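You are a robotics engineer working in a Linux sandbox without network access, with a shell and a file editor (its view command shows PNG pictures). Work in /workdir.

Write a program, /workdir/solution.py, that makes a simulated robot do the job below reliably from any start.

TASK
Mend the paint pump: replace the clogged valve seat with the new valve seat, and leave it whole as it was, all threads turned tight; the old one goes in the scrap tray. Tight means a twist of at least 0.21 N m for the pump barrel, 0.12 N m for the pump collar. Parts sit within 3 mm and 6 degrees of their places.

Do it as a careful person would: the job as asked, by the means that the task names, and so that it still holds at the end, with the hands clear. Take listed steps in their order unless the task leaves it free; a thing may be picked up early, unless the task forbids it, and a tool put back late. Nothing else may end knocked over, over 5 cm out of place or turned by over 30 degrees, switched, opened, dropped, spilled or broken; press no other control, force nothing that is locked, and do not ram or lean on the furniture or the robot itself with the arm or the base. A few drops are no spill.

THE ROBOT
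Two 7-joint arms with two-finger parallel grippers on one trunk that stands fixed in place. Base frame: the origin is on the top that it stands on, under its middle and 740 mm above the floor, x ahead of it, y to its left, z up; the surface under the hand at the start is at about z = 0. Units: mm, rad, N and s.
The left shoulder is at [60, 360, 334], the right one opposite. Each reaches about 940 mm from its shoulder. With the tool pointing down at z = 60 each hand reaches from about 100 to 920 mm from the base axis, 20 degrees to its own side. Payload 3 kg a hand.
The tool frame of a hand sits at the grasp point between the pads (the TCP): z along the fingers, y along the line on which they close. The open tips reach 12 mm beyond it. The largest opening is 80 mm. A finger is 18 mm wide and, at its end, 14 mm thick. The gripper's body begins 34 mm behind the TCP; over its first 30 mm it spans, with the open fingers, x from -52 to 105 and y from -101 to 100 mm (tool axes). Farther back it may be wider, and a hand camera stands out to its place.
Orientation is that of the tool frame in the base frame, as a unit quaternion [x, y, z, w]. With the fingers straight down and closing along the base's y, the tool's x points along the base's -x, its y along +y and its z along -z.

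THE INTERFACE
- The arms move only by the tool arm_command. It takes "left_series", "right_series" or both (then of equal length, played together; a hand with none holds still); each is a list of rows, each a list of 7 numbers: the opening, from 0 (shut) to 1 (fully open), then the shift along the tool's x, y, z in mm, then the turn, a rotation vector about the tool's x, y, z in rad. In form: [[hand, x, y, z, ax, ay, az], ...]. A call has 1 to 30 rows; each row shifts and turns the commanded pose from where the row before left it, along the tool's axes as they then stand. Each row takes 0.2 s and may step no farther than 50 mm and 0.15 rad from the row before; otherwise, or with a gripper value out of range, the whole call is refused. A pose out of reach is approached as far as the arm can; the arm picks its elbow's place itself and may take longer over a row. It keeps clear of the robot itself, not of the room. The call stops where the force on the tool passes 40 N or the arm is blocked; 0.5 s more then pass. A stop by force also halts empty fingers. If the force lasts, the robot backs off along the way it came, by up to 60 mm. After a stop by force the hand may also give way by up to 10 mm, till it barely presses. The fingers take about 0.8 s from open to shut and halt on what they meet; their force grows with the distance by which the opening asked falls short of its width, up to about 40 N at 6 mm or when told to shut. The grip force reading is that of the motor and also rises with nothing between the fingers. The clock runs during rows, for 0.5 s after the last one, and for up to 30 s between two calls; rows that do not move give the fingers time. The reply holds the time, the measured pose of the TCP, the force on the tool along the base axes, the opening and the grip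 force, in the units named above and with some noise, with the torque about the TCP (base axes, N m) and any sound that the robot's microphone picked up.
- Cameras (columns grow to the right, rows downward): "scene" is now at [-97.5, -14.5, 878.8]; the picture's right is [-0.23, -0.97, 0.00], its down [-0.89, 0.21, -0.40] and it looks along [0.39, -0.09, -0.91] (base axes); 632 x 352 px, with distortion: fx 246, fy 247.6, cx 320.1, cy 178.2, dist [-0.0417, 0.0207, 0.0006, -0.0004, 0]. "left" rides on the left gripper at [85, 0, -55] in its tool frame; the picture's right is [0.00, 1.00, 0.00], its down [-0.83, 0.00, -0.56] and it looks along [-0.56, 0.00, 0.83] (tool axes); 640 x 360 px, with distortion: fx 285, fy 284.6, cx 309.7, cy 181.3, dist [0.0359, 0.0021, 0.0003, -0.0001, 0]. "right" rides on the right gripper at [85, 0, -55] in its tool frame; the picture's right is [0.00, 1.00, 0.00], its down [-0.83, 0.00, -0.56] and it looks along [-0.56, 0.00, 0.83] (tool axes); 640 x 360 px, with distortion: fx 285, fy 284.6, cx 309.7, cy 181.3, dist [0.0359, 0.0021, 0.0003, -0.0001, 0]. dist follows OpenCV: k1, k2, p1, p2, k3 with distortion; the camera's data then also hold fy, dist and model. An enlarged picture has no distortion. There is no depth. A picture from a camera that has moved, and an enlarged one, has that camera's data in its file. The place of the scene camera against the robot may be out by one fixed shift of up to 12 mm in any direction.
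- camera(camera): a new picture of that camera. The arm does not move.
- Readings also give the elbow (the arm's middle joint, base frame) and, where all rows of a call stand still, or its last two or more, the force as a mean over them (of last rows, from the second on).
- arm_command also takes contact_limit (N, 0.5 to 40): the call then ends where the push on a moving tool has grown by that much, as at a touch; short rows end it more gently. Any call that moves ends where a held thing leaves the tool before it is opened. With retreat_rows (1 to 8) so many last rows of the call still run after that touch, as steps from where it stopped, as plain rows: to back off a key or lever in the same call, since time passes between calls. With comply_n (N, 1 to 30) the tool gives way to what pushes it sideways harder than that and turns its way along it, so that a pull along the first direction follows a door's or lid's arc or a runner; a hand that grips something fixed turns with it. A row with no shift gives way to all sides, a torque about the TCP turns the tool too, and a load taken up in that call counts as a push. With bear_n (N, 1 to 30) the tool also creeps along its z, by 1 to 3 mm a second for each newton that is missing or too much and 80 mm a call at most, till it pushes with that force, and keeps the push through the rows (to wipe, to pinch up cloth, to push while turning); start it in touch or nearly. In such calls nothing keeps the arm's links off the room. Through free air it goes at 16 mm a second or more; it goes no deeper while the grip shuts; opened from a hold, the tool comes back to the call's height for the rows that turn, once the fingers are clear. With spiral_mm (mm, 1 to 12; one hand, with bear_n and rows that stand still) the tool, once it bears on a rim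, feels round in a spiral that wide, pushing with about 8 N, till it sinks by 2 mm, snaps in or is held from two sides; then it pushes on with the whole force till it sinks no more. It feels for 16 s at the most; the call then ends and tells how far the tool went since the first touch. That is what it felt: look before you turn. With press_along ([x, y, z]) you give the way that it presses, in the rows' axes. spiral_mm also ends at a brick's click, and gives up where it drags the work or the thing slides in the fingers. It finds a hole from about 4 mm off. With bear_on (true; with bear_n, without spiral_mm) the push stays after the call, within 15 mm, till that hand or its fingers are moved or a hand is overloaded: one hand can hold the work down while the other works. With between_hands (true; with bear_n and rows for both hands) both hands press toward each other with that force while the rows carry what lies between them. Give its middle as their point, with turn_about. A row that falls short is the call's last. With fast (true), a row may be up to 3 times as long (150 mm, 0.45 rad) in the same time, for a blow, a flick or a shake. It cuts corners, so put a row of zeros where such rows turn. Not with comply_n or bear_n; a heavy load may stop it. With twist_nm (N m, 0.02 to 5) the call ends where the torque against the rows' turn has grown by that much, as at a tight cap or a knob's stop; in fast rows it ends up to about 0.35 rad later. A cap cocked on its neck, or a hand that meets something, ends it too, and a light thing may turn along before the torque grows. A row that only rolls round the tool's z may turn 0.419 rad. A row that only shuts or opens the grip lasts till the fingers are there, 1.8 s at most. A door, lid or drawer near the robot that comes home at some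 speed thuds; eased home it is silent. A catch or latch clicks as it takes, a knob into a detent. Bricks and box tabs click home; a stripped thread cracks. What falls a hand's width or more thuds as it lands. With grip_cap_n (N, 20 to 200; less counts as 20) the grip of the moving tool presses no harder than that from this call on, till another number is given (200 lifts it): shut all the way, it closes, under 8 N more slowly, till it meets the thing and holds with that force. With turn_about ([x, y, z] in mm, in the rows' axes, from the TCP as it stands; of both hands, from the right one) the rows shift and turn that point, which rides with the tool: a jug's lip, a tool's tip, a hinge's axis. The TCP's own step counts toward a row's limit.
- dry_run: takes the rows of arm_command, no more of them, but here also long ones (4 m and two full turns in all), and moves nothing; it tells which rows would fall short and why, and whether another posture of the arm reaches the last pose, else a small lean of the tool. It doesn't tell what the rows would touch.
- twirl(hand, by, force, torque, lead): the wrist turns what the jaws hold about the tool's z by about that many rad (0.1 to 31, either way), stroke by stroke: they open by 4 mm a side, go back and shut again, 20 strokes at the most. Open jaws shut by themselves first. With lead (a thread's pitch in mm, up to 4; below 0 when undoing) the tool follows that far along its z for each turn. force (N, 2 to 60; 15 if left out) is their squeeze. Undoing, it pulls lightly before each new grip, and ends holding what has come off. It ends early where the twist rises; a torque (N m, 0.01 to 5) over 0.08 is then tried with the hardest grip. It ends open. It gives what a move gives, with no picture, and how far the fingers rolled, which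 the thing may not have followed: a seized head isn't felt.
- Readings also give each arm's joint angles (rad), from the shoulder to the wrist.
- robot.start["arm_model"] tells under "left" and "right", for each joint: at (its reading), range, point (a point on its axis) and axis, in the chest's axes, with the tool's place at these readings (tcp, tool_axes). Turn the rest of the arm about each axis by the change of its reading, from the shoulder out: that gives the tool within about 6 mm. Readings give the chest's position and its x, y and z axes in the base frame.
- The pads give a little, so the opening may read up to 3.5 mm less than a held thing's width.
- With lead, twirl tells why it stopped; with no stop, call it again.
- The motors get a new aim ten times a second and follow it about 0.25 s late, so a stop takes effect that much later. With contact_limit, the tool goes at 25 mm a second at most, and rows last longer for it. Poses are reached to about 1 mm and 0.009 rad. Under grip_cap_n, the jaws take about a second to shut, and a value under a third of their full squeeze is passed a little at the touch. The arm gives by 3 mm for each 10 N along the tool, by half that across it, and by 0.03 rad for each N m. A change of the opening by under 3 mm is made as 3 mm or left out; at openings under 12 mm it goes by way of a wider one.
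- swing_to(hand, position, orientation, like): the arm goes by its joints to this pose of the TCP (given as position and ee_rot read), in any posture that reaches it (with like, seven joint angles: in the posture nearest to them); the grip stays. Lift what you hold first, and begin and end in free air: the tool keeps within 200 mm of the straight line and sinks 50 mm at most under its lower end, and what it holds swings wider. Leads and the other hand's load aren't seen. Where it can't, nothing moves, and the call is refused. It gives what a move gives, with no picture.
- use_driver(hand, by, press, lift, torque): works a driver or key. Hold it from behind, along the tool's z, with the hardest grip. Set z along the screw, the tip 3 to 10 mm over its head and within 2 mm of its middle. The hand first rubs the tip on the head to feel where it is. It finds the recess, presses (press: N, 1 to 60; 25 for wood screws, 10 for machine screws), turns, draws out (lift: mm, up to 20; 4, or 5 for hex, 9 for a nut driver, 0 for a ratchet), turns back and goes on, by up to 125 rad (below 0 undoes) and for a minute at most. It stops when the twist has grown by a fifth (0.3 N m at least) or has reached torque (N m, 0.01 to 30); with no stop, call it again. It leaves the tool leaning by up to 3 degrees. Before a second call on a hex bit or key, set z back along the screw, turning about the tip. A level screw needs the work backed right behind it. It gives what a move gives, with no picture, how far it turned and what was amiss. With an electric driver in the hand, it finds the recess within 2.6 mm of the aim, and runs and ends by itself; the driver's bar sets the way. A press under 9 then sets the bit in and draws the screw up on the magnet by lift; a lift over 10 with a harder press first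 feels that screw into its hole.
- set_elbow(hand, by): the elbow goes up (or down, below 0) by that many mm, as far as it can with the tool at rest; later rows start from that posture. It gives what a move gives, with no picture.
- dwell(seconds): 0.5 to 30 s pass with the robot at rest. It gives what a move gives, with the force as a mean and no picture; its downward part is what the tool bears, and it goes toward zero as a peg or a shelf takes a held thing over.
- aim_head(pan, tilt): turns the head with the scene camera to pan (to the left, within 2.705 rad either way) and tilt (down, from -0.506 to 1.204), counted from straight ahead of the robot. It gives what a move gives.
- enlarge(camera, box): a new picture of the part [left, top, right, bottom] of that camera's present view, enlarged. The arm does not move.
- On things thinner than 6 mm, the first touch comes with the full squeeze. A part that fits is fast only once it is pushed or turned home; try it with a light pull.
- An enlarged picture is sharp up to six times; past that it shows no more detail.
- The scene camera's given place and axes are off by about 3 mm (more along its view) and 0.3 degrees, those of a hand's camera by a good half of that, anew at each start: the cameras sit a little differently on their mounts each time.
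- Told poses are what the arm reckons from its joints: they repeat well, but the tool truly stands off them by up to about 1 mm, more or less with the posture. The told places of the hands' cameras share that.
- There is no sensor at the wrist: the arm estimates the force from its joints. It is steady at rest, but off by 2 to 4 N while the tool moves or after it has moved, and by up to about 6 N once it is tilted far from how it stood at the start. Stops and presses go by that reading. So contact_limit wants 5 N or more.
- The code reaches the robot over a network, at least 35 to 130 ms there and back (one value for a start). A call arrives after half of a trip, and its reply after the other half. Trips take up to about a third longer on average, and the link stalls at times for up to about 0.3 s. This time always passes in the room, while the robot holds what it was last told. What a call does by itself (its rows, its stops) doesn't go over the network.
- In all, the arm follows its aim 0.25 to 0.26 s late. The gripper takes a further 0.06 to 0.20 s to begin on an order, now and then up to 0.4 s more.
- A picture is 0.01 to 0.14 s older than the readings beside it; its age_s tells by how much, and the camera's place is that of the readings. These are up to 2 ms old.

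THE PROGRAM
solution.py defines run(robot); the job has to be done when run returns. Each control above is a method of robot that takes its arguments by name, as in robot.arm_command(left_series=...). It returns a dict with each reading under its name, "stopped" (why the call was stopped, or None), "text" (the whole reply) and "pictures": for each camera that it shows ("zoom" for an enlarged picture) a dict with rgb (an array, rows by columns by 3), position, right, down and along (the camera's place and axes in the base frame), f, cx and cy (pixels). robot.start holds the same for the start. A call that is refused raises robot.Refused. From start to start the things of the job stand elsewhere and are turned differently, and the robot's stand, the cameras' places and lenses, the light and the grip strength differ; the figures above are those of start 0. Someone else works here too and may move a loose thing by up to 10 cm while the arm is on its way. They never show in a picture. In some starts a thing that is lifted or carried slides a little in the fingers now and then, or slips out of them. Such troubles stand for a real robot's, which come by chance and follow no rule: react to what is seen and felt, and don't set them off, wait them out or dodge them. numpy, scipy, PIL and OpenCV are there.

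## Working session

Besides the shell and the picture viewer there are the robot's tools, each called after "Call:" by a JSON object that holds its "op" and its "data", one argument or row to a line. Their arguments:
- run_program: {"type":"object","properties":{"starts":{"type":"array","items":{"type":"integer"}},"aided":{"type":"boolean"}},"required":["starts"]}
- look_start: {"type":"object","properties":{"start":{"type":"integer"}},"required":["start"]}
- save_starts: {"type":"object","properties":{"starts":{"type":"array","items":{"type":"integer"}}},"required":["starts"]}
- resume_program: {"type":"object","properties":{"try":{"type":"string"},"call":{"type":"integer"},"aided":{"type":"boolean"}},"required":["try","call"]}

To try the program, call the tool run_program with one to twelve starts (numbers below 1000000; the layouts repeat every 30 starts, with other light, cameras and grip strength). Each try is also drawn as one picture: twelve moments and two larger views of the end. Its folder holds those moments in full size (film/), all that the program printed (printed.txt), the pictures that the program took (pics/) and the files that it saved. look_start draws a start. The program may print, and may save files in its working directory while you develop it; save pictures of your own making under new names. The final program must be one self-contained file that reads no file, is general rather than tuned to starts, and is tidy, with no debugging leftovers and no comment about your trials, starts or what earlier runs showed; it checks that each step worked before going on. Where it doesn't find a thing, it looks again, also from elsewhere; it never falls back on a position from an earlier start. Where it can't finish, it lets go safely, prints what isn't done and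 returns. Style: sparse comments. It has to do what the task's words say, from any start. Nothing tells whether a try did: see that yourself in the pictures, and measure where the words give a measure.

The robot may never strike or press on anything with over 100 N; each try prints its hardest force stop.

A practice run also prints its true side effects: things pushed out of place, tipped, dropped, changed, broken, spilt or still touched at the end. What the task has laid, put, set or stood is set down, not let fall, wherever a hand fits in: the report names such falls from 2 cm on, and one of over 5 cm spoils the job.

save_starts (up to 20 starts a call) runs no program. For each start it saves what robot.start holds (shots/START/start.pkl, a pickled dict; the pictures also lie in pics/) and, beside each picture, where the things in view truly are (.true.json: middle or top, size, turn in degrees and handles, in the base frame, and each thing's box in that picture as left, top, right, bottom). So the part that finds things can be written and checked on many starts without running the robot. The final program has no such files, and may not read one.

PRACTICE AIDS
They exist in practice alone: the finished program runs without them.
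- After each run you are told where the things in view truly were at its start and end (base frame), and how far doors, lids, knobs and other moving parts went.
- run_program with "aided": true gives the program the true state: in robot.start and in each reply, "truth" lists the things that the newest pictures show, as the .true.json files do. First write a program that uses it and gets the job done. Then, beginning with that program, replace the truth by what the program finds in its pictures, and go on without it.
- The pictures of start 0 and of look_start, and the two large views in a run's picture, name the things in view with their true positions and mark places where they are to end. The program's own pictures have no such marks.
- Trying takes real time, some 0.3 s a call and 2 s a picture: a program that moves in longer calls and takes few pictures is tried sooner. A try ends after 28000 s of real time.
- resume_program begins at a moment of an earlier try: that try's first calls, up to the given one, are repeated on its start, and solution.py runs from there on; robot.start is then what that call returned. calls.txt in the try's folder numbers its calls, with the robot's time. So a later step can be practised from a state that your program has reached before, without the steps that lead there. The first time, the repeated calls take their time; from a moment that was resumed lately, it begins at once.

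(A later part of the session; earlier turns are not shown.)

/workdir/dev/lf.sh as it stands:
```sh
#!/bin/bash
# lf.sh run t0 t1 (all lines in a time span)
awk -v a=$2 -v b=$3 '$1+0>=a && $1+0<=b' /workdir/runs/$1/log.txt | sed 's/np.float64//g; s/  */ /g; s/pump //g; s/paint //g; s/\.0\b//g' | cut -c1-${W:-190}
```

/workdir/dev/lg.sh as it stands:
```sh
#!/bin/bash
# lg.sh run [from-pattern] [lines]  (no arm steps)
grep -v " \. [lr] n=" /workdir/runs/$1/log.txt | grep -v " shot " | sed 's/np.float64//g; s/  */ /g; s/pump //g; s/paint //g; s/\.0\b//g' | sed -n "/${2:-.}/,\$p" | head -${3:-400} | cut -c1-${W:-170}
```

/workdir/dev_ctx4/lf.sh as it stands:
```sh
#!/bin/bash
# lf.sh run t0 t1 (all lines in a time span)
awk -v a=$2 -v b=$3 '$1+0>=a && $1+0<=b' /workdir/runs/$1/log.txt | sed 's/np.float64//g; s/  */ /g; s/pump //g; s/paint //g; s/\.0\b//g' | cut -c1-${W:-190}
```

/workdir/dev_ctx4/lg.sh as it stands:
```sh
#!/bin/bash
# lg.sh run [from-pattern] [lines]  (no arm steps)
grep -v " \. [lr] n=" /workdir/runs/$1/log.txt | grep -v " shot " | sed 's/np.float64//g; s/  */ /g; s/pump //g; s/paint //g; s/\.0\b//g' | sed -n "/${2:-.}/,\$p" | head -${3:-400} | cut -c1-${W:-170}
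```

View /workdir/runs/028_start0/film.png

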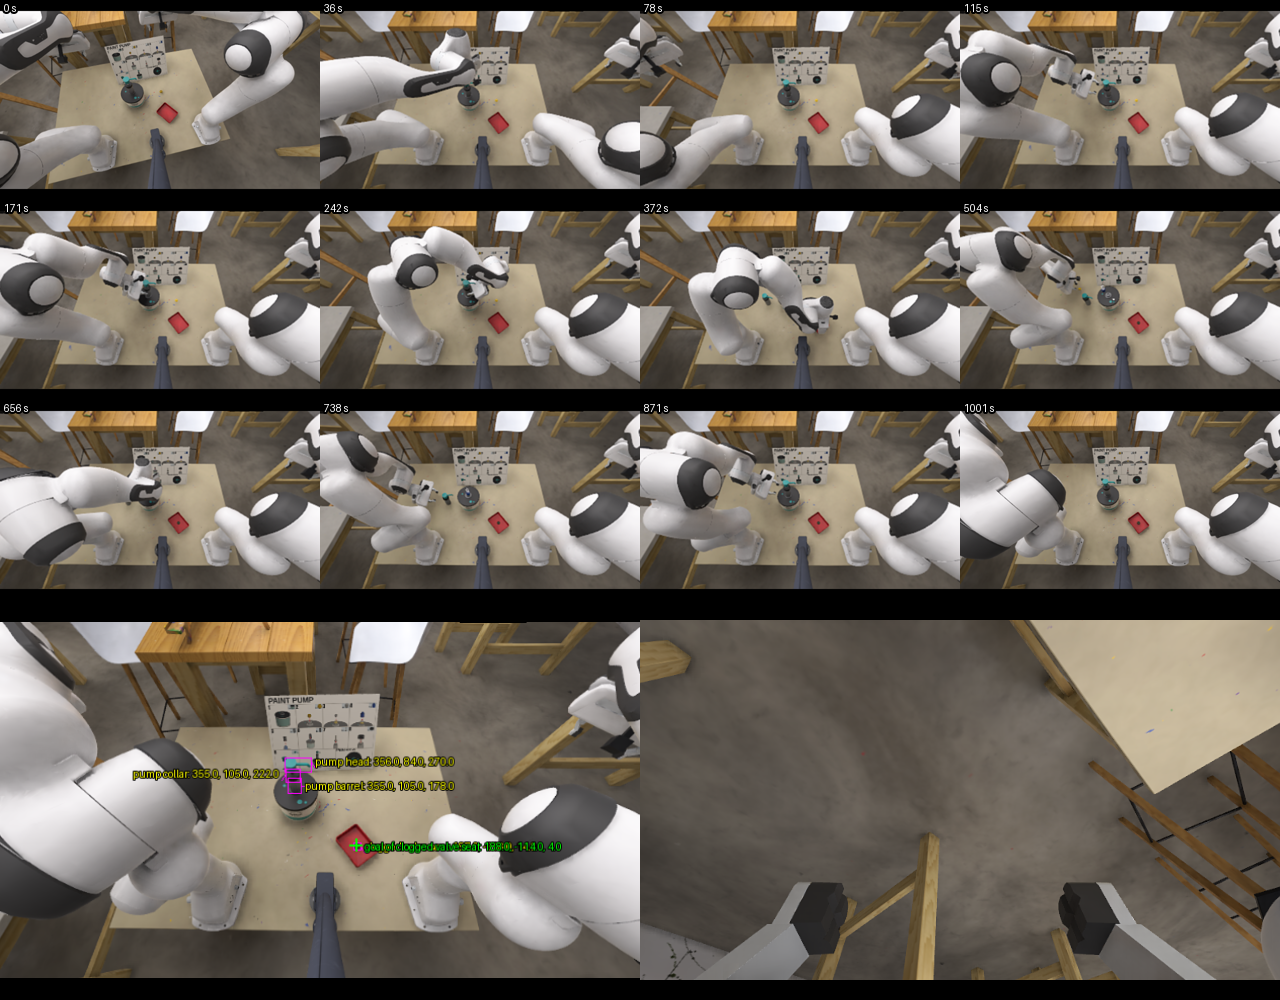

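```bash
cd /workdir && W=200 dev/lg.sh 028_start2 | grep -v "^ *[0-9.]* \(tub\|barrel \[\|twist\)" 
```

```text
 34.4 cal left [-1.51 -0.17 2.64] [0.1 0.51 1.32] [248.74 100.64 0. ] [0.75 0.79 0.83 0.76]
 34.4 white left [1.09 0.96 0.96]
 34.4 fingers left 0.949999999999986 0.78308225
 62.3 cal right [0.12 0.11 0.82] [-2.28 1.99 -4.8 ] [249.81 100.07 0. ] [0.76 0.77 0.78 0.82]
 62.3 white right [1.05 0.97 0.99]
 62.3 fingers right 0.3999999999999879 0.6904408
 62.3 white scene [0.99 1.01 1. ]
 62.3 scene mount [-9.33 -5.18 -1.18 -0. -0. 0. ] nozzle -1.5784642059878062
 74.2 leaflet (array([439.5, 33. , 0. ]), (-0.06749999999999949)) tray (array([292.75, -90.5 , 0. ]), (1.2125))
 81.2 identify new seat [85.09 -6.15 0. ] [(0, (0.82)), (180, (0.61)), (58, (0.41)), (58, (0.4))]
 81.2 identify new seat [86.19 -6.18 0. ] [(112, (0.38)), (112, (0.38)), (112, (0.35)), (58, (0.32))]
 81.2 found new seat [87.28 -6.18 11.9 ] 112 0.38 [('valve seat', [88, -7, 10], -168, 0)]
 93 identify new seat [86.49 -5.42 0. ] [(0, (0.8)), (180, (0.67)), (58, (0.48)), (58, (0.48))]
 93 identify new seat [86.19 -6.05 0. ] [(112, (0.39)), (112, (0.38)), (112, (0.35)), (58, (0.33))]
 93 found new seat [87.3 -6.21 11.9 ] 112 0.39 [('valve seat', [88, -7, 10], -168, 0)]
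 98.7 identify new seat [85.18 -5.28 0. ] [(0, (0.86)), (180, (0.69)), (58, (0.46)), (58, (0.45))]
 98.7 identify new seat [85.63 -5.53 0. ] [(112, (0.39)), (112, (0.39)), (112, (0.37)), (112, (0.35))]
 98.7 found new seat [87.28 -6.14 11.9 ] 112 0.39 [('valve seat', [88, -7, 10], -168, 0)]
 103.5 identify new seat [84.13 -4.99 0. ] [(0, (0.86)), (180, (0.69)), (58, (0.44)), (58, (0.44))]
 103.5 identify new seat [84.78 -5.57 0. ] [(112, (0.4)), (112, (0.4)), (112, (0.39)), (112, (0.35))]
 103.5 found new seat [87.29 -5.74 11.9 ] 112 0.4 [('valve seat', [88, -7, 10], -168, 0)]
 142.3 identify new seat [85.9 -5.54 0. ] [(0, (0.84)), (180, (0.68)), (58, (0.46)), (58, (0.45))]
 142.3 identify new seat [85.03 -6.32 0. ] [(112, (0.42)), (112, (0.42)), (112, (0.39)), (112, (0.36))]
 142.3 found new seat [87.43 -5.89 11.9 ] 112 0.42 [('valve seat', [88, -7, 10], -168, 0)]
 149.1 TROUBLE the new seat is not to be found ['find_lost:1179', 'search:1117']
 161.1 leaflet (array([439., 33., 0.]), (-0.06499999999999949)) tray (array([293.5, -91. , 0. ]), (1.2249999999999999))
 161.1 barrel on the tub 0.705614348029705
 170.7 nozzle [-89.91 -0.19 -90.44] [ 0.61 -0.05 255.67] 0.75 [('head', [250, 79, 270], -90, 0)]
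 182 identify new seat [85.43 -6.08 0. ] [(0, (0.82)), (180, (0.61)), (58, (0.42)), (58, (0.41))]
 182 identify new seat [86.61 -5.7 0. ] [(112, (0.39)), (112, (0.39)), (112, (0.36)), (112, (0.35))]
 182 found new seat [87.49 -5.99 11.9 ] 112 0.39 [('valve seat', [88, -7, 10], -168, 0)]
 193.5 identify new seat [86.94 -4.74 0. ] [(0, (0.83)), (180, (0.69)), (58, (0.49)), (58, (0.48))]
 193.5 identify new seat [86.18 -5.8 0. ] [(112, (0.38)), (112, (0.38)), (58, (0.36)), (112, (0.32))]
 193.5 found new seat [87.25 -6.16 11.9 ] 112 0.38 [('valve seat', [88, -7, 10], -168, 0)]
 199.3 identify new seat [85.3 -5.1 0. ] [(0, (0.85)), (180, (0.7)), (58, (0.48)), (58, (0.48))]
 199.3 identify new seat [85.73 -5.59 0. ] [(112, (0.38)), (112, (0.38)), (112, (0.35)), (112, (0.34))]
 199.3 found new seat [87.24 -6.2 11.9 ] 112 0.38 [('valve seat', [88, -7, 10], -168, 0)]
 204 identify new seat [85.28 -4.73 0. ] [(0, (0.86)), (180, (0.7)), (58, (0.44)), (58, (0.44))]
 204 identify new seat [84.99 -5.34 0. ] [(112, (0.39)), (112, (0.39)), (112, (0.37)), (112, (0.34))]
 204 found new seat [87.26 -5.84 11.9 ] 112 0.39 [('valve seat', [88, -7, 10], -168, 0)]
 243.2 identify new seat [85.9 -5.93 0. ] [(0, (0.82)), (180, (0.7)), (58, (0.46)), (58, (0.45))]
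 243.2 identify new seat [84.69 -5.88 0. ] [(112, (0.41)), (112, (0.41)), (112, (0.38)), (112, (0.35))]
 243.2 found new seat [87.43 -5.9 11.9 ] 112 0.41 [('valve seat', [88, -7, 10], -168, 0)]
 249.8 TROUBLE the new seat is not to be found ['find_lost:1179', 'search:1117']
 262.4 leaflet (array([439.5, 33. , 0. ]), (-0.06749999999999949)) tray (array([292.75, -90.5 , 0. ]), (1.2125))
 262.4 barrel on the tub 0.6747965839035845
 272.1 nozzle [-89.88 0.01 -90.44] [ 0.56 -0.08 255.86] 0.75 [('head', [250, 79, 270], -90, 0)]
 286.9 identify new seat [85.43 -5.86 0. ] [(0, (0.82)), (180, (0.61)), (58, (0.42)), (58, (0.41))]
 286.9 identify new seat [86.6 -5.7 0. ] [(112, (0.38)), (112, (0.38)), (112, (0.34)), (112, (0.34))]
 286.9 found new seat [87.48 -5.98 11.9 ] 112 0.38 [('valve seat', [88, -7, 10], -168, 0)]
 299.1 identify new seat [86.34 -5.04 0. ] [(0, (0.82)), (180, (0.7)), (58, (0.49)), (58, (0.49))]
 299.1 identify new seat [86.14 -5.97 0. ] [(112, (0.38)), (112, (0.37)), (58, (0.34)), (112, (0.32))]
 299.1 found new seat [87.29 -6.19 11.9 ] 112 0.38 [('valve seat', [88, -7, 10], -168, 0)]
 304.8 identify new seat [85.21 -5.18 0. ] [(0, (0.84)), (180, (0.7)), (58, (0.49)), (58, (0.48))]
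 304.8 identify new seat [85.69 -5.7 0. ] [(112, (0.39)), (112, (0.39)), (112, (0.37)), (112, (0.35))]
 304.8 found new seat [87.23 -6.26 11.9 ] 112 0.39 [('valve seat', [88, -7, 10], -168, 0)]
 309.4 identify new seat [85.07 -4.56 0. ] [(0, (0.87)), (180, (0.72)), (58, (0.48)), (58, (0.48))]
 309.4 identify new seat [85.09 -5.13 0. ] [(112, (0.39)), (112, (0.39)), (112, (0.36)), (112, (0.34))]
 309.4 found new seat [87.3 -5.77 11.9 ] 112 0.39 [('valve seat', [88, -7, 10], -168, 0)]
 349.9 identify new seat [85.16 -5.71 0. ] [(0, (0.83)), (180, (0.69)), (58, (0.46)), (58, (0.45))]
 349.9 identify new seat [84.71 -6.35 0. ] [(112, (0.41)), (112, (0.41)), (112, (0.37)), (112, (0.36))]
 349.9 found new seat [87.41 -5.96 11.9 ] 112 0.41 [('valve seat', [88, -7, 10], -168, 0)]
 356.7 TROUBLE the new seat is not to be found ['find_lost:1179', 'search:1117']
 368.6 leaflet (array([439.5, 33. , 0. ]), (-0.06749999999999949)) tray (array([292.75, -90.75, 0. ]), (1.2125))
 368.6 barrel on the tub 0.683357362831044
 380.1 nozzle [-89.75 0.03 -90.44] [ 0.58 -0.05 255.61] 0.76 [('head', [250, 79, 270], -90, 0)]
 391.6 identify new seat [85.04 -6.19 0. ] [(0, (0.82)), (180, (0.62)), (58, (0.41)), (58, (0.41))]
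 391.6 identify new seat [86.31 -5.97 0. ] [(112, (0.39)), (112, (0.39)), (112, (0.35)), (112, (0.34))]
 391.6 found new seat [87.5 -5.96 11.9 ] 112 0.39 [('valve seat', [88, -7, 10], -168, 0)]
 403.9 identify new seat [86.36 -5.23 0. ] [(0, (0.82)), (180, (0.69)), (58, (0.49)), (58, (0.49))]
 403.9 identify new seat [86.03 -6.09 0. ] [(112, (0.37)), (112, (0.37)), (58, (0.33)), (112, (0.32))]
 403.9 found new seat [87.23 -6.24 11.9 ] 112 0.37 [('valve seat', [88, -7, 10], -168, 0)]
 410.3 identify new seat [85.48 -5.48 0. ] [(0, (0.85)), (180, (0.7)), (58, (0.48)), (58, (0.47))]
 410.3 identify new seat [85.94 -5.7 0. ] [(112, (0.38)), (112, (0.38)), (112, (0.35)), (112, (0.35))]
 410.3 found new seat [87.26 -6.16 11.9 ] 112 0.38 [('valve seat', [88, -7, 10], -168, 0)]
 416.2 identify new seat [84.04 -4.49 0. ] [(0, (0.82)), (180, (0.65)), (58, (0.46)), (58, (0.43))]
 416.2 identify new seat [84.63 -5.06 0. ] [(112, (0.41)), (112, (0.4)), (112, (0.38)), (112, (0.37))]
 416.2 found new seat [87.33 -5.74 11.9 ] 112 0.41 [('valve seat', [88, -7, 10], -168, 0)]
 458.5 identify new seat [84.56 -4.42 0. ] [(0, (0.84)), (180, (0.69)), (58, (0.46)), (58, (0.46))]
 458.5 identify new seat [84.56 -5.53 0. ] [(112, (0.42)), (112, (0.41)), (112, (0.39)), (112, (0.36))]
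 458.5 found new seat [87.43 -5.92 11.9 ] 112 0.42 [('valve seat', [88, -7, 10], -168, 0)]
 458.5 PLAN strokes l [ 50. 150.]
 488.4 stroke [25.8 0.1 -0.4] rise 0.3 0.49
 507.9 stroke [150. 0.4 -0. ] rise 1.6 1.73
 530 stroke [150. 2.3 2.2] rise 2.86 2.93
 552 stroke [150. 1.4 3.7] rise 4.19 4.38
 572.6 stroke [150. -0.1 3.6] rise 5.46 5.52
 590.8 stroke [150. -0.6 3. ] rise 6.73 6.77
 608.8 stroke [150. 0.6 3.6] rise 8.08 8.31
 631.4 stroke [150. 0.2 3.8] rise 9.32 9.3
 649 pull 3.0065477300038026 -1.1
 652.1 PLAN parking [260. 270.] 30
 655.4 cap [0.89 2. 0.63] 0.9 [('barrel', [261, 270, 91], 41, 1), ('head', [256, 251, 157], -107, 1)]
 661.1 set down barrel 1
 664 parked [259.06 271.18 0. ] 0.74 [('barrel', [260, 271, 46], 41, 0), ('head', [254, 250, 112], -107, 0)]
 664 nozzle -106.19386758069841
 677.3 PLAN cag r [0. 0. 0.]
 679.7 take cage [247.55 104.41 164.5 ] 0.9 [('poppet cage', [247, 104, 165], -86, 0)]
 686.9 gripped [ 0.1 -0.32 -0. ] 24.2
 693.7 held cage [-0.04 -0.14 0.43] tilt 0.1 [0.73 0.85 0.8 ]
 699.8 set down cage 0.6
 704.5 PLAN pop r [0. 0. 0.]
 706.6 take poppet [247.49 103.88 159. ] 0.91 [('steel poppet', [247, 104, 159], -86, 0)]
 714.8 gripped [ 0.18 -0.23 -0. ] 14.3
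 720.5 held poppet [0. 0. 0.] tilt 0 [0.63 0.58 0.62]
 726.7 set down poppet -0.2
 730.8 PLAN old r [0. 0. 0.]
 733.3 take old seat [247.97 103.73 146. ] 0.75 [('clogged valve seat', [248, 104, 146], -86, 0)]
 743.8 gripped [-0.96 0.09 -0. ] 17.7
 751.1 held old seat [0. 0. 0.] tilt -0 [0.76 0.68 0.67]
 751.1 tray 312 1
 757.3 set down old seat 0.2
 760.1 scrapped 0.7707621791159204 [('clogged valve seat', [292, -90, 14], -86, 0)]
 760.1 TROUBLE the new seat cannot be stood up ['mend:1833', 'insert:1495', 'stand_up:1458']
 781.2 leaflet (array([439.5, 34. , 0. ]), (-0.0699999999999995)) tray (array([292.75, -90.75, 0. ]), (1.2249999999999999))
 791.6 TROUBLE there is no room to turn the barrel ['mend:1821', 'plan_strokes:1553']
 805.3 leaflet (array([439., 33., 0.]), (-0.06749999999999949)) tray (array([292.75, -90.75, 0. ]), (1.2125))
 815.8 TROUBLE there is no room to turn the barrel ['mend:1821', 'plan_strokes:1553']
 829.6 leaflet (array([439.5, 33.5, 0. ]), (-0.0699999999999995)) tray (array([292.75, -90.5 , 0. ]), (1.2125))
 839.9 TROUBLE there is no room to turn the barrel ['mend:1821', 'plan_strokes:1553']
 853.4 leaflet (array([439.5, 33.5, 0. ]), (-0.0699999999999995)) tray (array([292.75, -91.25, 0. ]), (1.2249999999999999))
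 863.9 TROUBLE there is no room to turn the barrel ['mend:1821', 'plan_strokes:1553']
```

```bash
cd /workdir && W=200 dev/lg.sh 028_start10 | grep -v "^ *[0-9.]* \(tub\|barrel \[\|twist\)" 
```

```text
 35.1 cal left [-0.54 -0.08 4.91] [-2.8 -0.87 0.79] [199.22 100.06 0. ] [0.74 0.82 0.82 0.8 ]
 35.1 white left [1.08 0.97 0.96]
 35.1 fingers left 0.3999999999999879 0.6466368
 62.8 cal right [-1.66 0.74 -1.35] [-2.34 3.42 1.06] [200.66 101.11 0. ] [0.73 0.72 0.81 0.78]
 62.8 white right [1.07 0.99 0.95]
 62.8 fingers right 0.44999999999998774 0.9317054
 62.8 white scene [1.03 1. 0.97]
 62.8 scene mount [-3.7 -8.71 -4.51 0. 0. -0. ] nozzle -1.5856463515693575
 74.9 leaflet (array([ 361.5, -203.5, 0. ]), (-0.0724999999999995)) tray (array([ 189.5, -193.5, 0. ]), (1.2999999999999998))
 74.9 identify new seat [116.76 -47.88 0. ] [(180, (0.85)), (0, (0.84)), (58, (0.5)), (58, (0.48))]
 88.2 identify new seat [116.64 -48.08 0. ] [(0, (0.88)), (180, (0.6)), (58, (0.47)), (58, (0.45))]
 88.2 found new seat [115.01 -47.79 10. ] 0 0.88 [('valve seat', [116, -48, 10], -39, 0)]
 88.2 PLAN strokes r [ 50. 140.]
 122.7 stroke [25.8 0. -0.4] rise 0.12 -0.09
 141.1 stroke [140. 3.4 3. ] rise 1.06 0.58
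 160.7 stroke [140. 6.5 9.5] rise 2.12 2
 179 stroke [140. 6.4 15.9] rise 3.16 3
 198.6 stroke [140. 4.5 20.5] rise 4.28 4.25
 218.7 stroke [140. 4.9 25.4] rise 5.34 5.19
 238.7 stroke [140. 6.9 32.3] rise 6.39 6.24
 258.4 stroke [140. 2.1 34.4] rise 7.52 7.47
 278.4 stroke [140. 8.1 42.5] rise 8.58 8.51
 306.2 stroke [140. -0.1 42.4] rise 9.22 7.98
 323.2 pull 3.9966582134788666 -0.8999999999999999
 326.3 PLAN parking [320. 240.] -10
 330.4 cap [ 3.34 -2.05 -1.1 ] 0.5 [('barrel', [321, 238, 91], -175, 1), ('head', [317, 217, 158], -106, 1)]
 336.3 set down barrel -0.8
 339.1 parked [321.53 237.07 0. ] 0.76 [('barrel', [320, 237, 46], -175, 0), ('head', [314, 217, 112], -106, 0)]
 339.1 nozzle -106.12784357772215
 342.2 TROUBLE the right arm was held up ['mend:1828', 'set_aside:1461', 'set_down:1441', 'take:1324', 'reach:914', 'travel:677', 'go:653']
 347.7 TROUBLE the right arm was held up ['spot_tub:968', 'withdraw:908', 'travel:677', 'go:653']
 365 leaflet (array([ 361.5, -202.5, 0. ]), (-0.0799999999999995)) tray (array([ 189.5, -193.5, 0. ]), (1.2999999999999998))
 374.6 stack spring [0.65 0.2 0.38] 1 0.8 [('spring', [236, 75, 189], -46, 0)]
 374.6 stack cage [ 0.82 -0.38 0.52] 0 0.87 [('poppet cage', [236, 75, 164], -46, 0)]
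 374.6 PLAN strokes l [ 50. 150.]
 391.5 PLAN cag r [0. 0. 0.]
 393.9 take cage [236.4 76.37 164.5 ] 0.89 [('poppet cage', [236, 75, 164], -46, 0)]
 400.5 gripped [-0.48 -0.49 0. ] 24.1
 407.1 held cage [0. 0. 0.] tilt -0 [0.91 0.91 0.86]
 413.1 set down cage 0.2
 417.6 PLAN pop r [0. 0. 0.]
 419.8 take poppet [236.54 75.75 159. ] 0.9 [('steel poppet', [236, 75, 159], -47, 0)]
 426.3 gripped [-0.55 -0.76 -0. ] 14.2
 431.8 held poppet [0. 0. 0.] tilt -0 [0.51 0.48 0.47]
 437.6 set down poppet -0.1
 455.2 PLAN old l [0. 9. 9.]
 457.7 take old seat [234.25 75.48 146. ] 0.73 [('clogged valve seat', [235, 75, 146], -47, 0)]
 471.8 gripped [ 0.27 -0.16 0.04] 17.7
 479.3 held old seat [0. 0. 0.] tilt 0 [0.74 0.73 0.68]
 479.3 tray 297 0.993414
 485.4 set down old seat 0.1
 488 scrapped 0.7637339104628211 [('clogged valve seat', [190, -194, 14], -48, 0)]
 495.3 PLAN new l [285. 34. 34.]
 497.2 take new seat [115.36 -48.26 10. ] 0.85 [('valve seat', [116, -48, 10], -39, 0)]
 507.2 gripped [-0. -0.87 -0. ] 17.4
 512.2 TROUBLE the left arm was held up ['mend:1833', 'insert:1497', 'fetch:1474', 'carry:1398', 'reach:914', 'travel:677', 'go:653']
 521.6 leaflet (array([ 362. , -202.5, 0. ]), (-0.07999999999999949)) tray (array([ 189.5, -193.5, 0. ]), (1.2999999999999998))
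 541.8 set down new seat -0.3
 556 stack new seat [ 0.25 -0. 1.06] 0 0 [('valve seat', [240, 28, 134], 80, 0)]
 563 identify new seat [239.96 28.97 124. ] [(0, (0.88)), (180, (0.82)), (58, (0.56)), (58, (0.55))]
 570.9 identify new seat [240.34 28.62 124. ] [(0, (0.9)), (180, (0.56)), (58, (0.51)), (58, (0.5))]
 570.9 found new seat [238.63 28.29 134. ] 0 0.9 [('valve seat', [240, 28, 134], 80, 0)]
 570.9 TROUBLE there is no room to turn the barrel ['mend:1821', 'plan_strokes:1553']
 587.1 leaflet (array([ 362. , -202.5, 0. ]), (-0.07999999999999949)) tray (array([ 189.5, -193.5, 0. ]), (1.2999999999999998))
 597.9 TROUBLE there is no room to turn the barrel ['mend:1821', 'plan_strokes:1553']
 611.6 leaflet (array([ 362.5, -203. , 0. ]), (-0.07749999999999953)) tray (array([ 189.5, -193.5, 0. ]), (1.2999999999999998))
 621.9 TROUBLE there is no room to turn the barrel ['mend:1821', 'plan_strokes:1553']
 635.7 leaflet (array([ 362. , -202.5, 0. ]), (-0.07999999999999949)) tray (array([ 189.5, -193.5, 0. ]), (1.2999999999999998))
 646 TROUBLE there is no room to turn the barrel ['mend:1821', 'plan_strokes:1553']
```

```bash
cd /workdir && W=230 dev/lf.sh 028_start10 123 182; echo; W=260 dev/lf.sh 028_start10 336 350; echo;  W=260 dev/lf.sh 028_start10 505 514
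```

```text
 129.7 . r n=24 p=[201.5 98.4 199.5] s=[-89.9 65.1] w=58 f=[ 1.3 -0.6 1.4] tz=0.1 q3=0.79 
 132.6 . r n=1 p=[200.5 98.9 199.7] s=[-89.8 65.1] w=38 f=[-1.8 -1.8 2.2] tz=0.07 q3=0.79 
 137.2 . r n=20 p=[204.7 101.8 200.8] s=[49.8 65.2] w=38 f=[-4.1 -9.1 2.2] tz=-0.16 q3=0.64 
 137.2 twist -0.16 [-4.1 -9.1 2.2]
 139.2 . r n=1 p=[203.9 100. 200.3] s=[49.8 64.9] w=58 f=[ 0.1 -2.1 -4.7] tz=-0.12 q3=0.64 
 141.1 . r n=6 p=[253. 164.2 200.4] s=[50.3 65. ] w=58 f=[ 0.9 -2.8 -3.4] tz=-0.21 q3=0.59 
 141.1 shot 19 right barrel
 141.1 tub [204.05 98.58] 0.92 [('tub', [203, 97, 72], -87, 0)]
 141.1 barrel [-0.13 -0.15 0.58] 0.77 [('barrel', [203, 97, 180], 74, 0), ('collar', [203, 97, 224], 74, 0), ('head', [204, 77, 270], -87, 0)]
 141.1 stroke [140. 3.4 3. ] rise 1.06 0.58
 148 . r n=24 p=[203.7 96.8 200.4] s=[-90. 65.2] w=58 f=[ 0.9 -1. 2. ] tz=0.11 q3=0.80 
 149.9 . r n=1 p=[204. 95.7 200.5] s=[-89.9 65.2] w=58 f=[ 0.6 -0.6 1.3] tz=0.05 q3=0.80 
 152.2 . r n=1 p=[203. 95.8 200.4] s=[-90. 65.] w=37.1 f=[-1.7 -0.7 1.8] tz=0.06 q3=0.80 
 156.8 . r n=20 p=[209.2 99.5 201.8] s=[49.6 64.9] w=37.1 f=[ 3.4 -8.2 -2.6] tz=-0.14 q3=0.65 
 156.8 twist -0.14 [ 3.4 -8.2 -2.6]
 158.9 . r n=1 p=[209.9 97.9 201.1] s=[49.4 64.8] w=58.3 f=[ 0. -1.7 -3.7] tz=0 q3=0.65 
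 160.7 . r n=6 p=[251.8 161.9 200.6] s=[50.3 65.2] w=58.3 f=[-0.4 -1.1 -2.3] tz=-0.03 q3=0.60 
 160.7 shot 20 right barrel
 160.7 tub [210.63 96.11] 0.73 [('tub', [208, 95, 72], -81, 0)]
 160.7 barrel [-0.03 -0.08 2. ] 0.76 [('barrel', [208, 95, 181], -146, 0), ('collar', [208, 95, 225], -146, 0), ('head', [212, 75, 270], -81, 0)]
 160.7 stroke [140. 6.5 9.5] rise 2.12 2
 167.7 . r n=24 p=[210.3 93.9 201.6] s=[-89.6 65. ] w=58.3 f=[ 1.2 -1. 1.7] tz=0.2 q3=0.81 
 170.1 . r n=1 p=[209. 94. 201.5] s=[-89.5 65. ] w=38 f=[-3.9 -1.9 0.1] tz=0.19 q3=0.81 
 174.8 . r n=20 p=[215.4 96.1 202.7] s=[49.5 65.2] w=38 f=[-2.5 -9.9 1.1] tz=-0.13 q3=0.66 
 174.8 twist -0.13 [-2.5 -9.9 1.1]
 177.2 . r n=1 p=[214.9 93.1 201.8] s=[49.7 64.9] w=58 f=[ 0.2 -1. -3.6] tz=-0.14 q3=0.66 
 179 . r n=6 p=[260.9 160.7 200.8] s=[49.8 64.9] w=58 f=[ 0.1 -1.9 -2. ] tz=-0.12 q3=0.60 
 179 shot 21 right barrel
 179 tub [215.18 91.53] 0.8 [('tub', [213, 91, 72], -74, 0)]
 179 barrel [ 0.11 -0.02 3. ] 0.74 [('barrel', [213, 91, 182], -6, 0), ('collar', [213, 91, 226], -6, 0), ('head', [219, 71, 270], -74, 0)]
 179 stroke [140. 6.4 15.9] rise 3.16 3

 336.3 . r n=30 p=[323.2 237.8 67.6] s=[-10.1 64.9] w=37.4 f=[ 0.5 -1.3 -0.2] tz=0.06 q3=0.53 {'contact_limit': 5} ["stopped in row 13 (right hand): the force on the tool changed by as much as was asked; the commanded pose now lies on the row's line, as far"]
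 336.3 set down barrel -0.8
 337.3 . r n=1 p=[323.2 237.8 67.6] s=[-10.1 64.9] w=58.3 f=[ 0.4 -1.2 -0.4] tz=0.06 q3=0.53 
 339.1 . r n=6 p=[394.6 224.8 100.8] s=[-10.1 64.9] w=58.3 f=[ 0.9 -1.2 -2.7] tz=-0.01 q3=0.51 
 339.1 shot 29 right parked
 339.1 parked [321.53 237.07 0. ] 0.76 [('barrel', [320, 237, 46], -175, 0), ('head', [314, 217, 112], -106, 0)]
 339.1 nozzle -106.12784357772215
 342.2 . r n=15 p=[393.2 224.2 193.7] s=[-10.2 65. ] w=58.3 f=[ 0.4 -1.5 -2.3] tz=-0.08 q3=0.54 ['the right wrist leant on something, up to 32 N', 'stops so far: 1', 'stopped in row 5 (right hand): the arm was blocked; the commanded pose is now the measured on
 342.2 TROUBLE the right arm was held up ['mend:1828', 'set_aside:1461', 'set_down:1441', 'take:1324', 'reach:914', 'travel:677', 'go:653']
 345.2 . r n=9 p=[393.2 224.4 193.8] s=[-10.1 64.9] w=58.3 f=[ 1.2 -1.7 -2.6] tz=-0.04 q3=0.55 {'contact_limit': 20} ['the right wrist leant on something, up to 11 N', 'stops so far: 2', 'stopped in row 1 (right hand): the arm was blocked; the commanded pose i
 346.7 . r n=14 p=[388.9 224.6 205.3] s=[-9.8 65.3] w=58.3 f=[ 1.2 -1.7 -2.3] tz=-0.05 q3=0.55 {'contact_limit': 20} ['the right wrist leant on something, up to 41 N', 'hardest press of base, trunk or arm so far: 34 N', 'stops so far: 3', 'stopped in row 3 (ri
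 347.7 . r n=30 p=[387. 223.8 210.9] s=[-9.7 65.9] w=58.3 f=[ 0.4 -1. -2.2] tz=0.11 q3=0.56 ['the right wrist leant on something, up to 13 N', 'hardest press of base, trunk or arm so far: 34 N', 'stops so far: 4', 'stopped in row 2 (right hand): the arm was bl
 347.7 TROUBLE the right arm was held up ['spot_tub:968', 'withdraw:908', 'travel:677', 'go:653']

 505.1 . l n=1 p=[115.6 -48.8 27.6] s=[-75.4 34. ] w=31.6 f=[-0.6 -0.6 0.2] tz=0.13 q3=0.85 ['hardest press of base, trunk or arm so far: 34 N', 'stops so far: 5']
 507.2 . l n=1 p=[115.6 -48.9 27.7] s=[-75.4 34. ] w=17.4 f=[-0.6 -0.6 0.5] tz=0.13 q3=0.85 ['hardest press of base, trunk or arm so far: 34 N', 'stops so far: 5']
 507.2 shot 47 left gripped new seat
 507.2 gripped [-0. -0.87 -0. ] 17.4
 509.7 . l n=3 p=[117.1 -55.2 37.2] s=[-75.3 34.1] w=17.1 f=[ 0.7 -1.7 -0.3] tz=0.08 q3=0.87 ['hardest press of base, trunk or arm so far: 34 N', 'stops so far: 5']
 510.9 . l n=3 p=[120.9 -71.8 61.9] s=[-75.3 34. ] w=17.1 f=[ 1.6 -0.1 0.7] tz=0.16 q3=0.90 ['hardest press of base, trunk or arm so far: 34 N', 'stops so far: 5']
 512.2 . l n=13 p=[121.5 -71.2 91.3] s=[-75.4 34. ] w=17.1 f=[ 0.8 -1.4 2.1] tz=0.03 q3=0.95 ['left hand out of reach, approached as far as the arm can: row 2 (row 2: the arm would meet the other arm; short by 31 mm and 0 rad)', 'hardest press of base, trunk o
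 512.2 TROUBLE the left arm was held up ['mend:1833', 'insert:1497', 'fetch:1474', 'carry:1398', 'reach:914', 'travel:677', 'go:653']
```

```bash
cd /workdir && W=200 dev/lg.sh 028_start4 | grep -v "^ *[0-9.]* \(barrel \[\|twist\|held\|gripped\|set down\|take\)" | sed "s/\[('tub', //" | awk '/ tub /{t=$0; next} /stroke /{sub(/.*\] [0-9.]+ /,"",t); print $0, t; next} {print}'
```

```text
 33.3 cal left [ 1.51 -0.6 0.6 ] [-1.7 1.71 -0.31] [301.07 149.05 0. ] [0.79 0.83 0.79 0.68]
 33.3 white left [1.07 0.95 0.98]
 33.3 fingers left -1.4500000000000055 0.54441285
 61.3 cal right [ 2.18 1.81 -0.45] [-5.16 -5.27 11.1 ] [300.28 150.12 0. ] [0.74 0.77 0.7 0.83]
 61.3 white right [1.04 0.98 0.99]
 61.3 fingers right -0.45000000000000906 0.70514536
 61.3 white scene [1.01 1. 0.99]
 61.3 scene mount [ 4.41 2.36 -15.62 -0. 0. -0. ] nozzle -1.57045293358801
 73 leaflet (array([410. , -36.5, 0. ]), (0.0350000000000006)) tray (array([ 245.5, -120. , 0. ]), (0.8749999999999999))
 73 identify new seat [329.79 18.17 0. ] [(0, (0.79)), (180, (0.77)), (58, (0.51)), (58, (0.5))]
 85.3 identify new seat [330.47 18.04 0. ] [(0, (0.83)), (180, (0.65)), (58, (0.43)), (58, (0.43))]
 85.3 found new seat [331.13 18.53 10. ] 0 0.83 [('valve seat', [331, 19, 10], -172, 0)]
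 85.3 PLAN strokes l [60. 40.]
 115 stroke [25.8 0.6 1.3] rise 0.26 0.37 [300, 150, 72], -89, 0)]
 127.6 stroke [40. -0.1 1.3] rise 0.64 0.77 [300, 149, 72], -89, 0)]
 141.4 stroke [40. 0. 1.3] rise 1.01 1.09 [300, 149, 72], -89, 0)]
 153.6 stroke [40. 0.1 1.3] rise 1.37 1.42 [300, 149, 72], -89, 0)]
 165.3 stroke [40. 0.1 1.4] rise 1.69 1.66 [300, 149, 72], -89, 0)]
 177.5 stroke [40. -0.1 1.3] rise 2 1.95 [300, 149, 72], -89, 0)]
 193.6 stroke [40. 0.2 1.5] rise 2.39 2.51 [300, 149, 72], -89, 0)]
 205.7 stroke [40. 0. 1.5] rise 2.74 2.78 [300, 149, 72], -89, 0)]
 217.7 stroke [40. 0. 1.6] rise 3.07 3.06 [300, 149, 72], -89, 0)]
 231.8 stroke [40. 0.1 1.6] rise 3.4 3.39 [299, 149, 72], -89, 0)]
 245.7 stroke [40. 0.1 1.7] rise 3.73 3.71 [299, 149, 72], -89, 0)]
 259.7 stroke [40. 0.3 2. ] rise 4.02 3.93 [299, 149, 72], -89, 0)]
 272.2 stroke [40. 0.1 2. ] rise 4.35 4.36 [299, 149, 72], -89, 0)]
 289.9 stroke [40. 0.1 2.1] rise 4.65 4.57 [299, 148, 72], -89, 0)]
 301.8 stroke [40. -0.1 2. ] rise 5.02 5.1 [299, 148, 72], -89, 0)]
 314 stroke [40. 0.1 2.1] rise 5.35 5.35 [299, 148, 72], -89, 0)]
 325.5 stroke [40. 0.2 2.3] rise 5.77 5.97 [299, 148, 72], -88, 0)]
 337.5 stroke [40. 0. 2.3] rise 6.07 5.99 [299, 148, 72], -88, 0)]
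 353.1 stroke [40. 0.1 2.4] rise 6.41 6.43 [299, 148, 72], -88, 0)]
 366.9 stroke [40. 0.1 2.5] rise 6.69 6.55 [299, 148, 72], -88, 0)]
 380.9 stroke [40. 0.1 2.6] rise 6.97 6.85 [299, 148, 72], -88, 0)]
 392.5 stroke [40. 0.1 2.6] rise 7.42 7.7 [299, 148, 72], -88, 0)]
 406.3 stroke [40. 0.2 2.8] rise 7.72 7.64 [299, 148, 72], -88, 0)]
 418.5 stroke [40. -0.1 2.7] rise 8 7.89 [299, 148, 72], -88, 0)]
 431.3 stroke [40. 0. 2.7] rise 8.33 8.32 [299, 147, 72], -88, 0)]
 443.4 stroke [40. 0. 2.7] rise 8.6 8.45 [299, 147, 72], -88, 0)]
 457.3 stroke [40. 0.1 2.8] rise 8.97 9.06 [299, 147, 72], -88, 0)]
 468.4 stroke [40. 0.1 3. ] rise 9.17 8.87 [299, 147, 72], -88, 0)]
 480.7 stroke [40. 0.1 3. ] rise 9.36 9.01 [299, 147, 72], -88, 0)]
 494.1 stroke [40. -0.1 2.9] rise 9.53 9.15 [299, 147, 72], -88, 0)]
 506.5 stroke [40. 0. 2.9] rise 9.64 9.13 [299, 147, 72], -88, 0)]
 518.5 pull 3 -0.8999999999999999
 521.4 PLAN parking [380. 300.] 60
 524.7 cap [-0.3 -0.53 0.38] 0.92 [('barrel', [380, 299, 92], 90, 0), ('head', [381, 279, 158], -88, 0)]
 533.1 parked [380.56 299.48 0. ] 0.82 [('barrel', [379, 300, 46], 90, 0), ('head', [380, 280, 112], -88, 0)]
 533.1 nozzle -88.24320717511257
 547 PLAN cag r [0. 0. 0.]
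 573 PLAN pop r [0. 0. 0.]
 609.5 PLAN old l [345. 9. 9.]
 632.4 tray 295 0.9971398
 640.7 scrapped 0.6833737495581431 [('clogged valve seat', [245, -120, 14], -88, 0)]
 653.3 PLAN new l [135. -9. -9.]
 680.5 insert new seat 0.2 [ -0.54 0.17 136.2 ]
 683 stack new seat [ 0.38 -0.35 0.95] 2 0.81 [('valve seat', [299, 147, 146], -142, 0)]
 701.7 TROUBLE the right arm was held up ['mend:1833', 'insert:1497', 'fetch:1467', 'take:1324', 'reach:914', 'travel:677', 'go:653']
 711.2 leaflet (array([408., -27., 0.]), (-0.009999999999999488)) tray (array([ 245.5, -120. , 0. ]), (0.8749999999999999))
 721.1 stack new seat [-0.09 -0.69 1.87] 1 0.92 [('valve seat', [299, 147, 146], -142, 0)]
 721.1 PLAN strokes r [230. 50.]
 737.4 PLAN pop r [0. 0. 0.]
 765.7 insert poppet 0.7 [ -0.87 0.47 150.77]
 768 stack poppet [-0.61 0.63 1.19] 1 0.92 [('steel poppet', [298, 148, 159], -87, 0)]
 770.7 PLAN cag r [0. 0. 0.]
 802.3 insert cage -0.2 [ 0.94 0.54 146.87]
 805.4 stack spring [ 0.97 0.67 -0.08] 0 0.78 [('spring', [299, 148, 189], -88, 0)]
 805.4 stack cage [0.66 0.32 0.41] 0 0.77 [('poppet cage', [299, 148, 165], -88, 0)]
 815.5 TROUBLE the right arm finds no way back ['mend:1835', 'put_on_barrel:1730', 'move_barrel:1718', 'take_barrel:1699', 'reach:913', 'withdraw:909']
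 842.4 leaflet (array([406.5, -26. , 0. ]), (-0.017499999999999488)) tray (array([ 245.5, -120. , 0. ]), (0.8749999999999999))
 851.9 stack spring [0.59 0.86 0.79] 1 0.86 [('spring', [299, 148, 189], -88, 0)]
 851.9 stack cage [0.64 0.36 0.81] 0 0.9 [('poppet cage', [299, 148, 165], -88, 0)]
 851.9 PLAN strokes l [ 60. 150.]
 861.6 PLAN barrel l [59. 65.]
 863.7 parked [380.65 299.6 0. ] 0.87 [('barrel', [379, 300, 46], 90, 0), ('head', [380, 280, 112], -88, 0)]
 863.7 nozzle -88.37190233572534
 869.4 cap [ 0.68 -1.41 1.05] 0.93 [('barrel', [381, 300, 46], 90, 0), ('head', [381, 280, 112], -89, 0)]
 876.2 cap [ 0.64 -1.15 0.79] 0.91 [('barrel', [299, 147, 273], 91, 0), ('head', [300, 126, 339], -88, 0)]
 917.3 barrel set on 8.859820875664298
 929.6 stroke [-150. 0.3 2.9] rise 7.59 7.55 [299, 147, 72], -88, 0)]
 953.3 stroke [-150. -0.1 2.8] rise 6.43 6.64 [299, 147, 72], -88, 0)]
 976.5 stroke [-150. -0.1 2.6] rise 5.32 5.64 [299, 147, 72], -88, 0)]
 994.3 stroke [-150. 0. 2.6] rise 4.13 4.27 [299, 147, 72], -88, 0)]
1012.5 stroke [-150. -0.2 2.5] rise 2.92 3 [299, 148, 72], -88, 0)]
1036.7 stroke [-150. -0.1 2.4] rise 1.73 1.88 [300, 148, 72], -88, 0)]
1051.8 stroke [-75.5 0. 2.4] rise 1.12 1.17 [300, 148, 72], -88, 0)]
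1062.8 stroke [-21.8 0.1 2.5] rise 0.93 0.9 [300, 148, 72], -88, 0)]
1075.3 stroke [-21.8 -0.1 2.4] rise 0.68 0.51 [300, 148, 72], -88, 0)]
1086.2 stroke [-21.8 0.1 2.4] rise 0.43 0.3 [300, 148, 72], -88, 0)]
1097.8 stroke [-21.8 -0. 2.4] rise 0.23 0.19 [300, 148, 72], -88, 0)]
1110.7 stroke [-21.8 -1.3 1.1] rise 0.19 0.48 [301, 148, 72], -90, 0)]
1122 stroke [-21.8 -4.5 -3.4] rise 0.04 0.02 [305, 151, 72], -94, 0)]
1133 stroke [-21.8 -5.1 -8.5] rise 0 -0.12 [309, 152, 72], -99, 0)]
1146.4 stroke [-21.8 -6. -14.5] rise 0 -0.08 [313, 154, 72], -105, 0)]
1159 stroke [20.3 14.8 0.3] rise 0.13 0.31 [314, 151, 72], -90, 0)]
1169.9 stroke [-8.6 -3.4 -3.1] rise 0.12 0.22 [317, 151, 72], -94, 0)]
1176.4 nozzle [-93.07 -5.11 -89.98] [ 0.58 0.19 255.2 ] 0.8 [('head', [316, 130, 270], -93, 0)]
```

```bash
cd /workdir && W=330 dev/lf.sh 028_start4 683 703; W=260 dev/lf.sh 028_start4 805 830; ls runs/028_start10/film runs/028_start4/film; grep -h "leant\|blocked\|out of reach" runs/028_start*/log.txt | cut -c1-100 | wc -l
```

```text
 683 . l n=5 p=[298.3 146.2 203.7] s=[-194.9 -7.4] w=32.5 f=[-1.2 -1. 1.2] tz=-0.15 q3=0.85 
 683 shot 66 left after new seat
 683 tub [299.71 146.17] 0.8 [('tub', [299, 147, 72], -88, 0)]
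 683 stack new seat [ 0.38 -0.35 0.95] 2 0.81 [('valve seat', [299, 147, 146], -142, 0)]
 691.3 . l n=30 p=[333.5 590.7 428.6] s=[23.3 -0.5] w=32.5 f=[ 0.5 -0.9 1. ] tz=-0.17 q3=0.63 
 692.5 . l n=3 p=[300.5 630.1 450.4] s=[45.2 -0.5] w=32.5 f=[-1.2 -0.6 2.6] tz=-0.09 q3=0.61 
 700.3 . r n=30 p=[412.1 53.1 468.2] s=[-7.8 -0.2] w=28 f=[ 1.4 -0.9 -1.1] tz=0.05 q3=0.41 
 701.7 . r n=15 p=[346.7 122.4 469.5] s=[-4.1 0.2] w=28 f=[ 0.8 -1.2 -1.4] tz=-0.01 q3=0.51 ['right hand out of reach, approached as far as the arm can: row 4 (row 4: the arm would meet the other arm; short by 34 mm and 0.017 rad)']
 701.7 TROUBLE the right arm was held up ['mend:1833', 'insert:1497', 'fetch:1467', 'take:1324', 'reach:914', 'travel:677', 'go:653']
 805.4 . r n=8 p=[298.7 145.6 251.5] s=[-0.3 -0.5] w=38.4 f=[ 0.9 -2.3 -0.9] tz=0.04 q3=0.66 
 805.4 shot 81 right after cage
 805.4 tub [298.77 147.54] 0.78 [('tub', [299, 147, 72], -88, 0)]
 805.4 stack spring [ 0.97 0.67 -0.08] 0 0.78 [('spring', [299, 148, 189], -88, 0)]
 805.4 stack cage [0.66 0.32 0.41] 0 0.77 [('poppet cage', [299, 148, 165], -88, 0)]
 813.6 . r n=30 p=[255.3 95.4 271.7] s=[-157.7 57.5] w=38.4 f=[-1.3 -0.7 -1.9] tz=-0.25 q3=0.85 
 815.5 . r n=7 p=[248. 87.6 199.7] s=[-130.2 65. ] w=38.4 f=[-0.1 -2.5 -1.3] tz=-0.02 q3=0.72 
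 815.5 shot 82 right stack
 815.5 tub [297.48 145.91] 0.85 [('tub', [299, 147, 72], -88, 0)]
 815.5 TROUBLE the right arm finds no way back ['mend:1835', 'put_on_barrel:1730', 'move_barrel:1718', 'take_barrel:1699', 'reach:913', 'withdraw:909']
 824.4 . r n=9 p=[198.7 29.5 235.7] s=[-130.2 64.8] w=38.4 f=[ 1.1 0.4 -2.8] tz=-0.15 q3=0.71 {'contact_limit': 20} 
 828.7 . r n=10 p=[198.8 29.3 329.3] s=[-130.2 64.8] w=38.4 f=[-0.5 -1.7 -2.9] tz=-0.19 q3=0.60 {'contact_limit': 20} 
runs/028_start10/film:
00_0s.png
01_26s.png
02_63s.png
03_98s.png
04_130s.png
05_168s.png
06_239s.png
07_302s.png
08_367s.png
09_455s.png
10_589s.png
11_661s.png

runs/028_start4/film:
00_0s.png
01_40s.png
02_100s.png
03_141s.png
04_198s.png
05_310s.png
06_430s.png
07_658s.png
08_751s.png
09_845s.png
10_1040s.png
11_1184s.png
10
```

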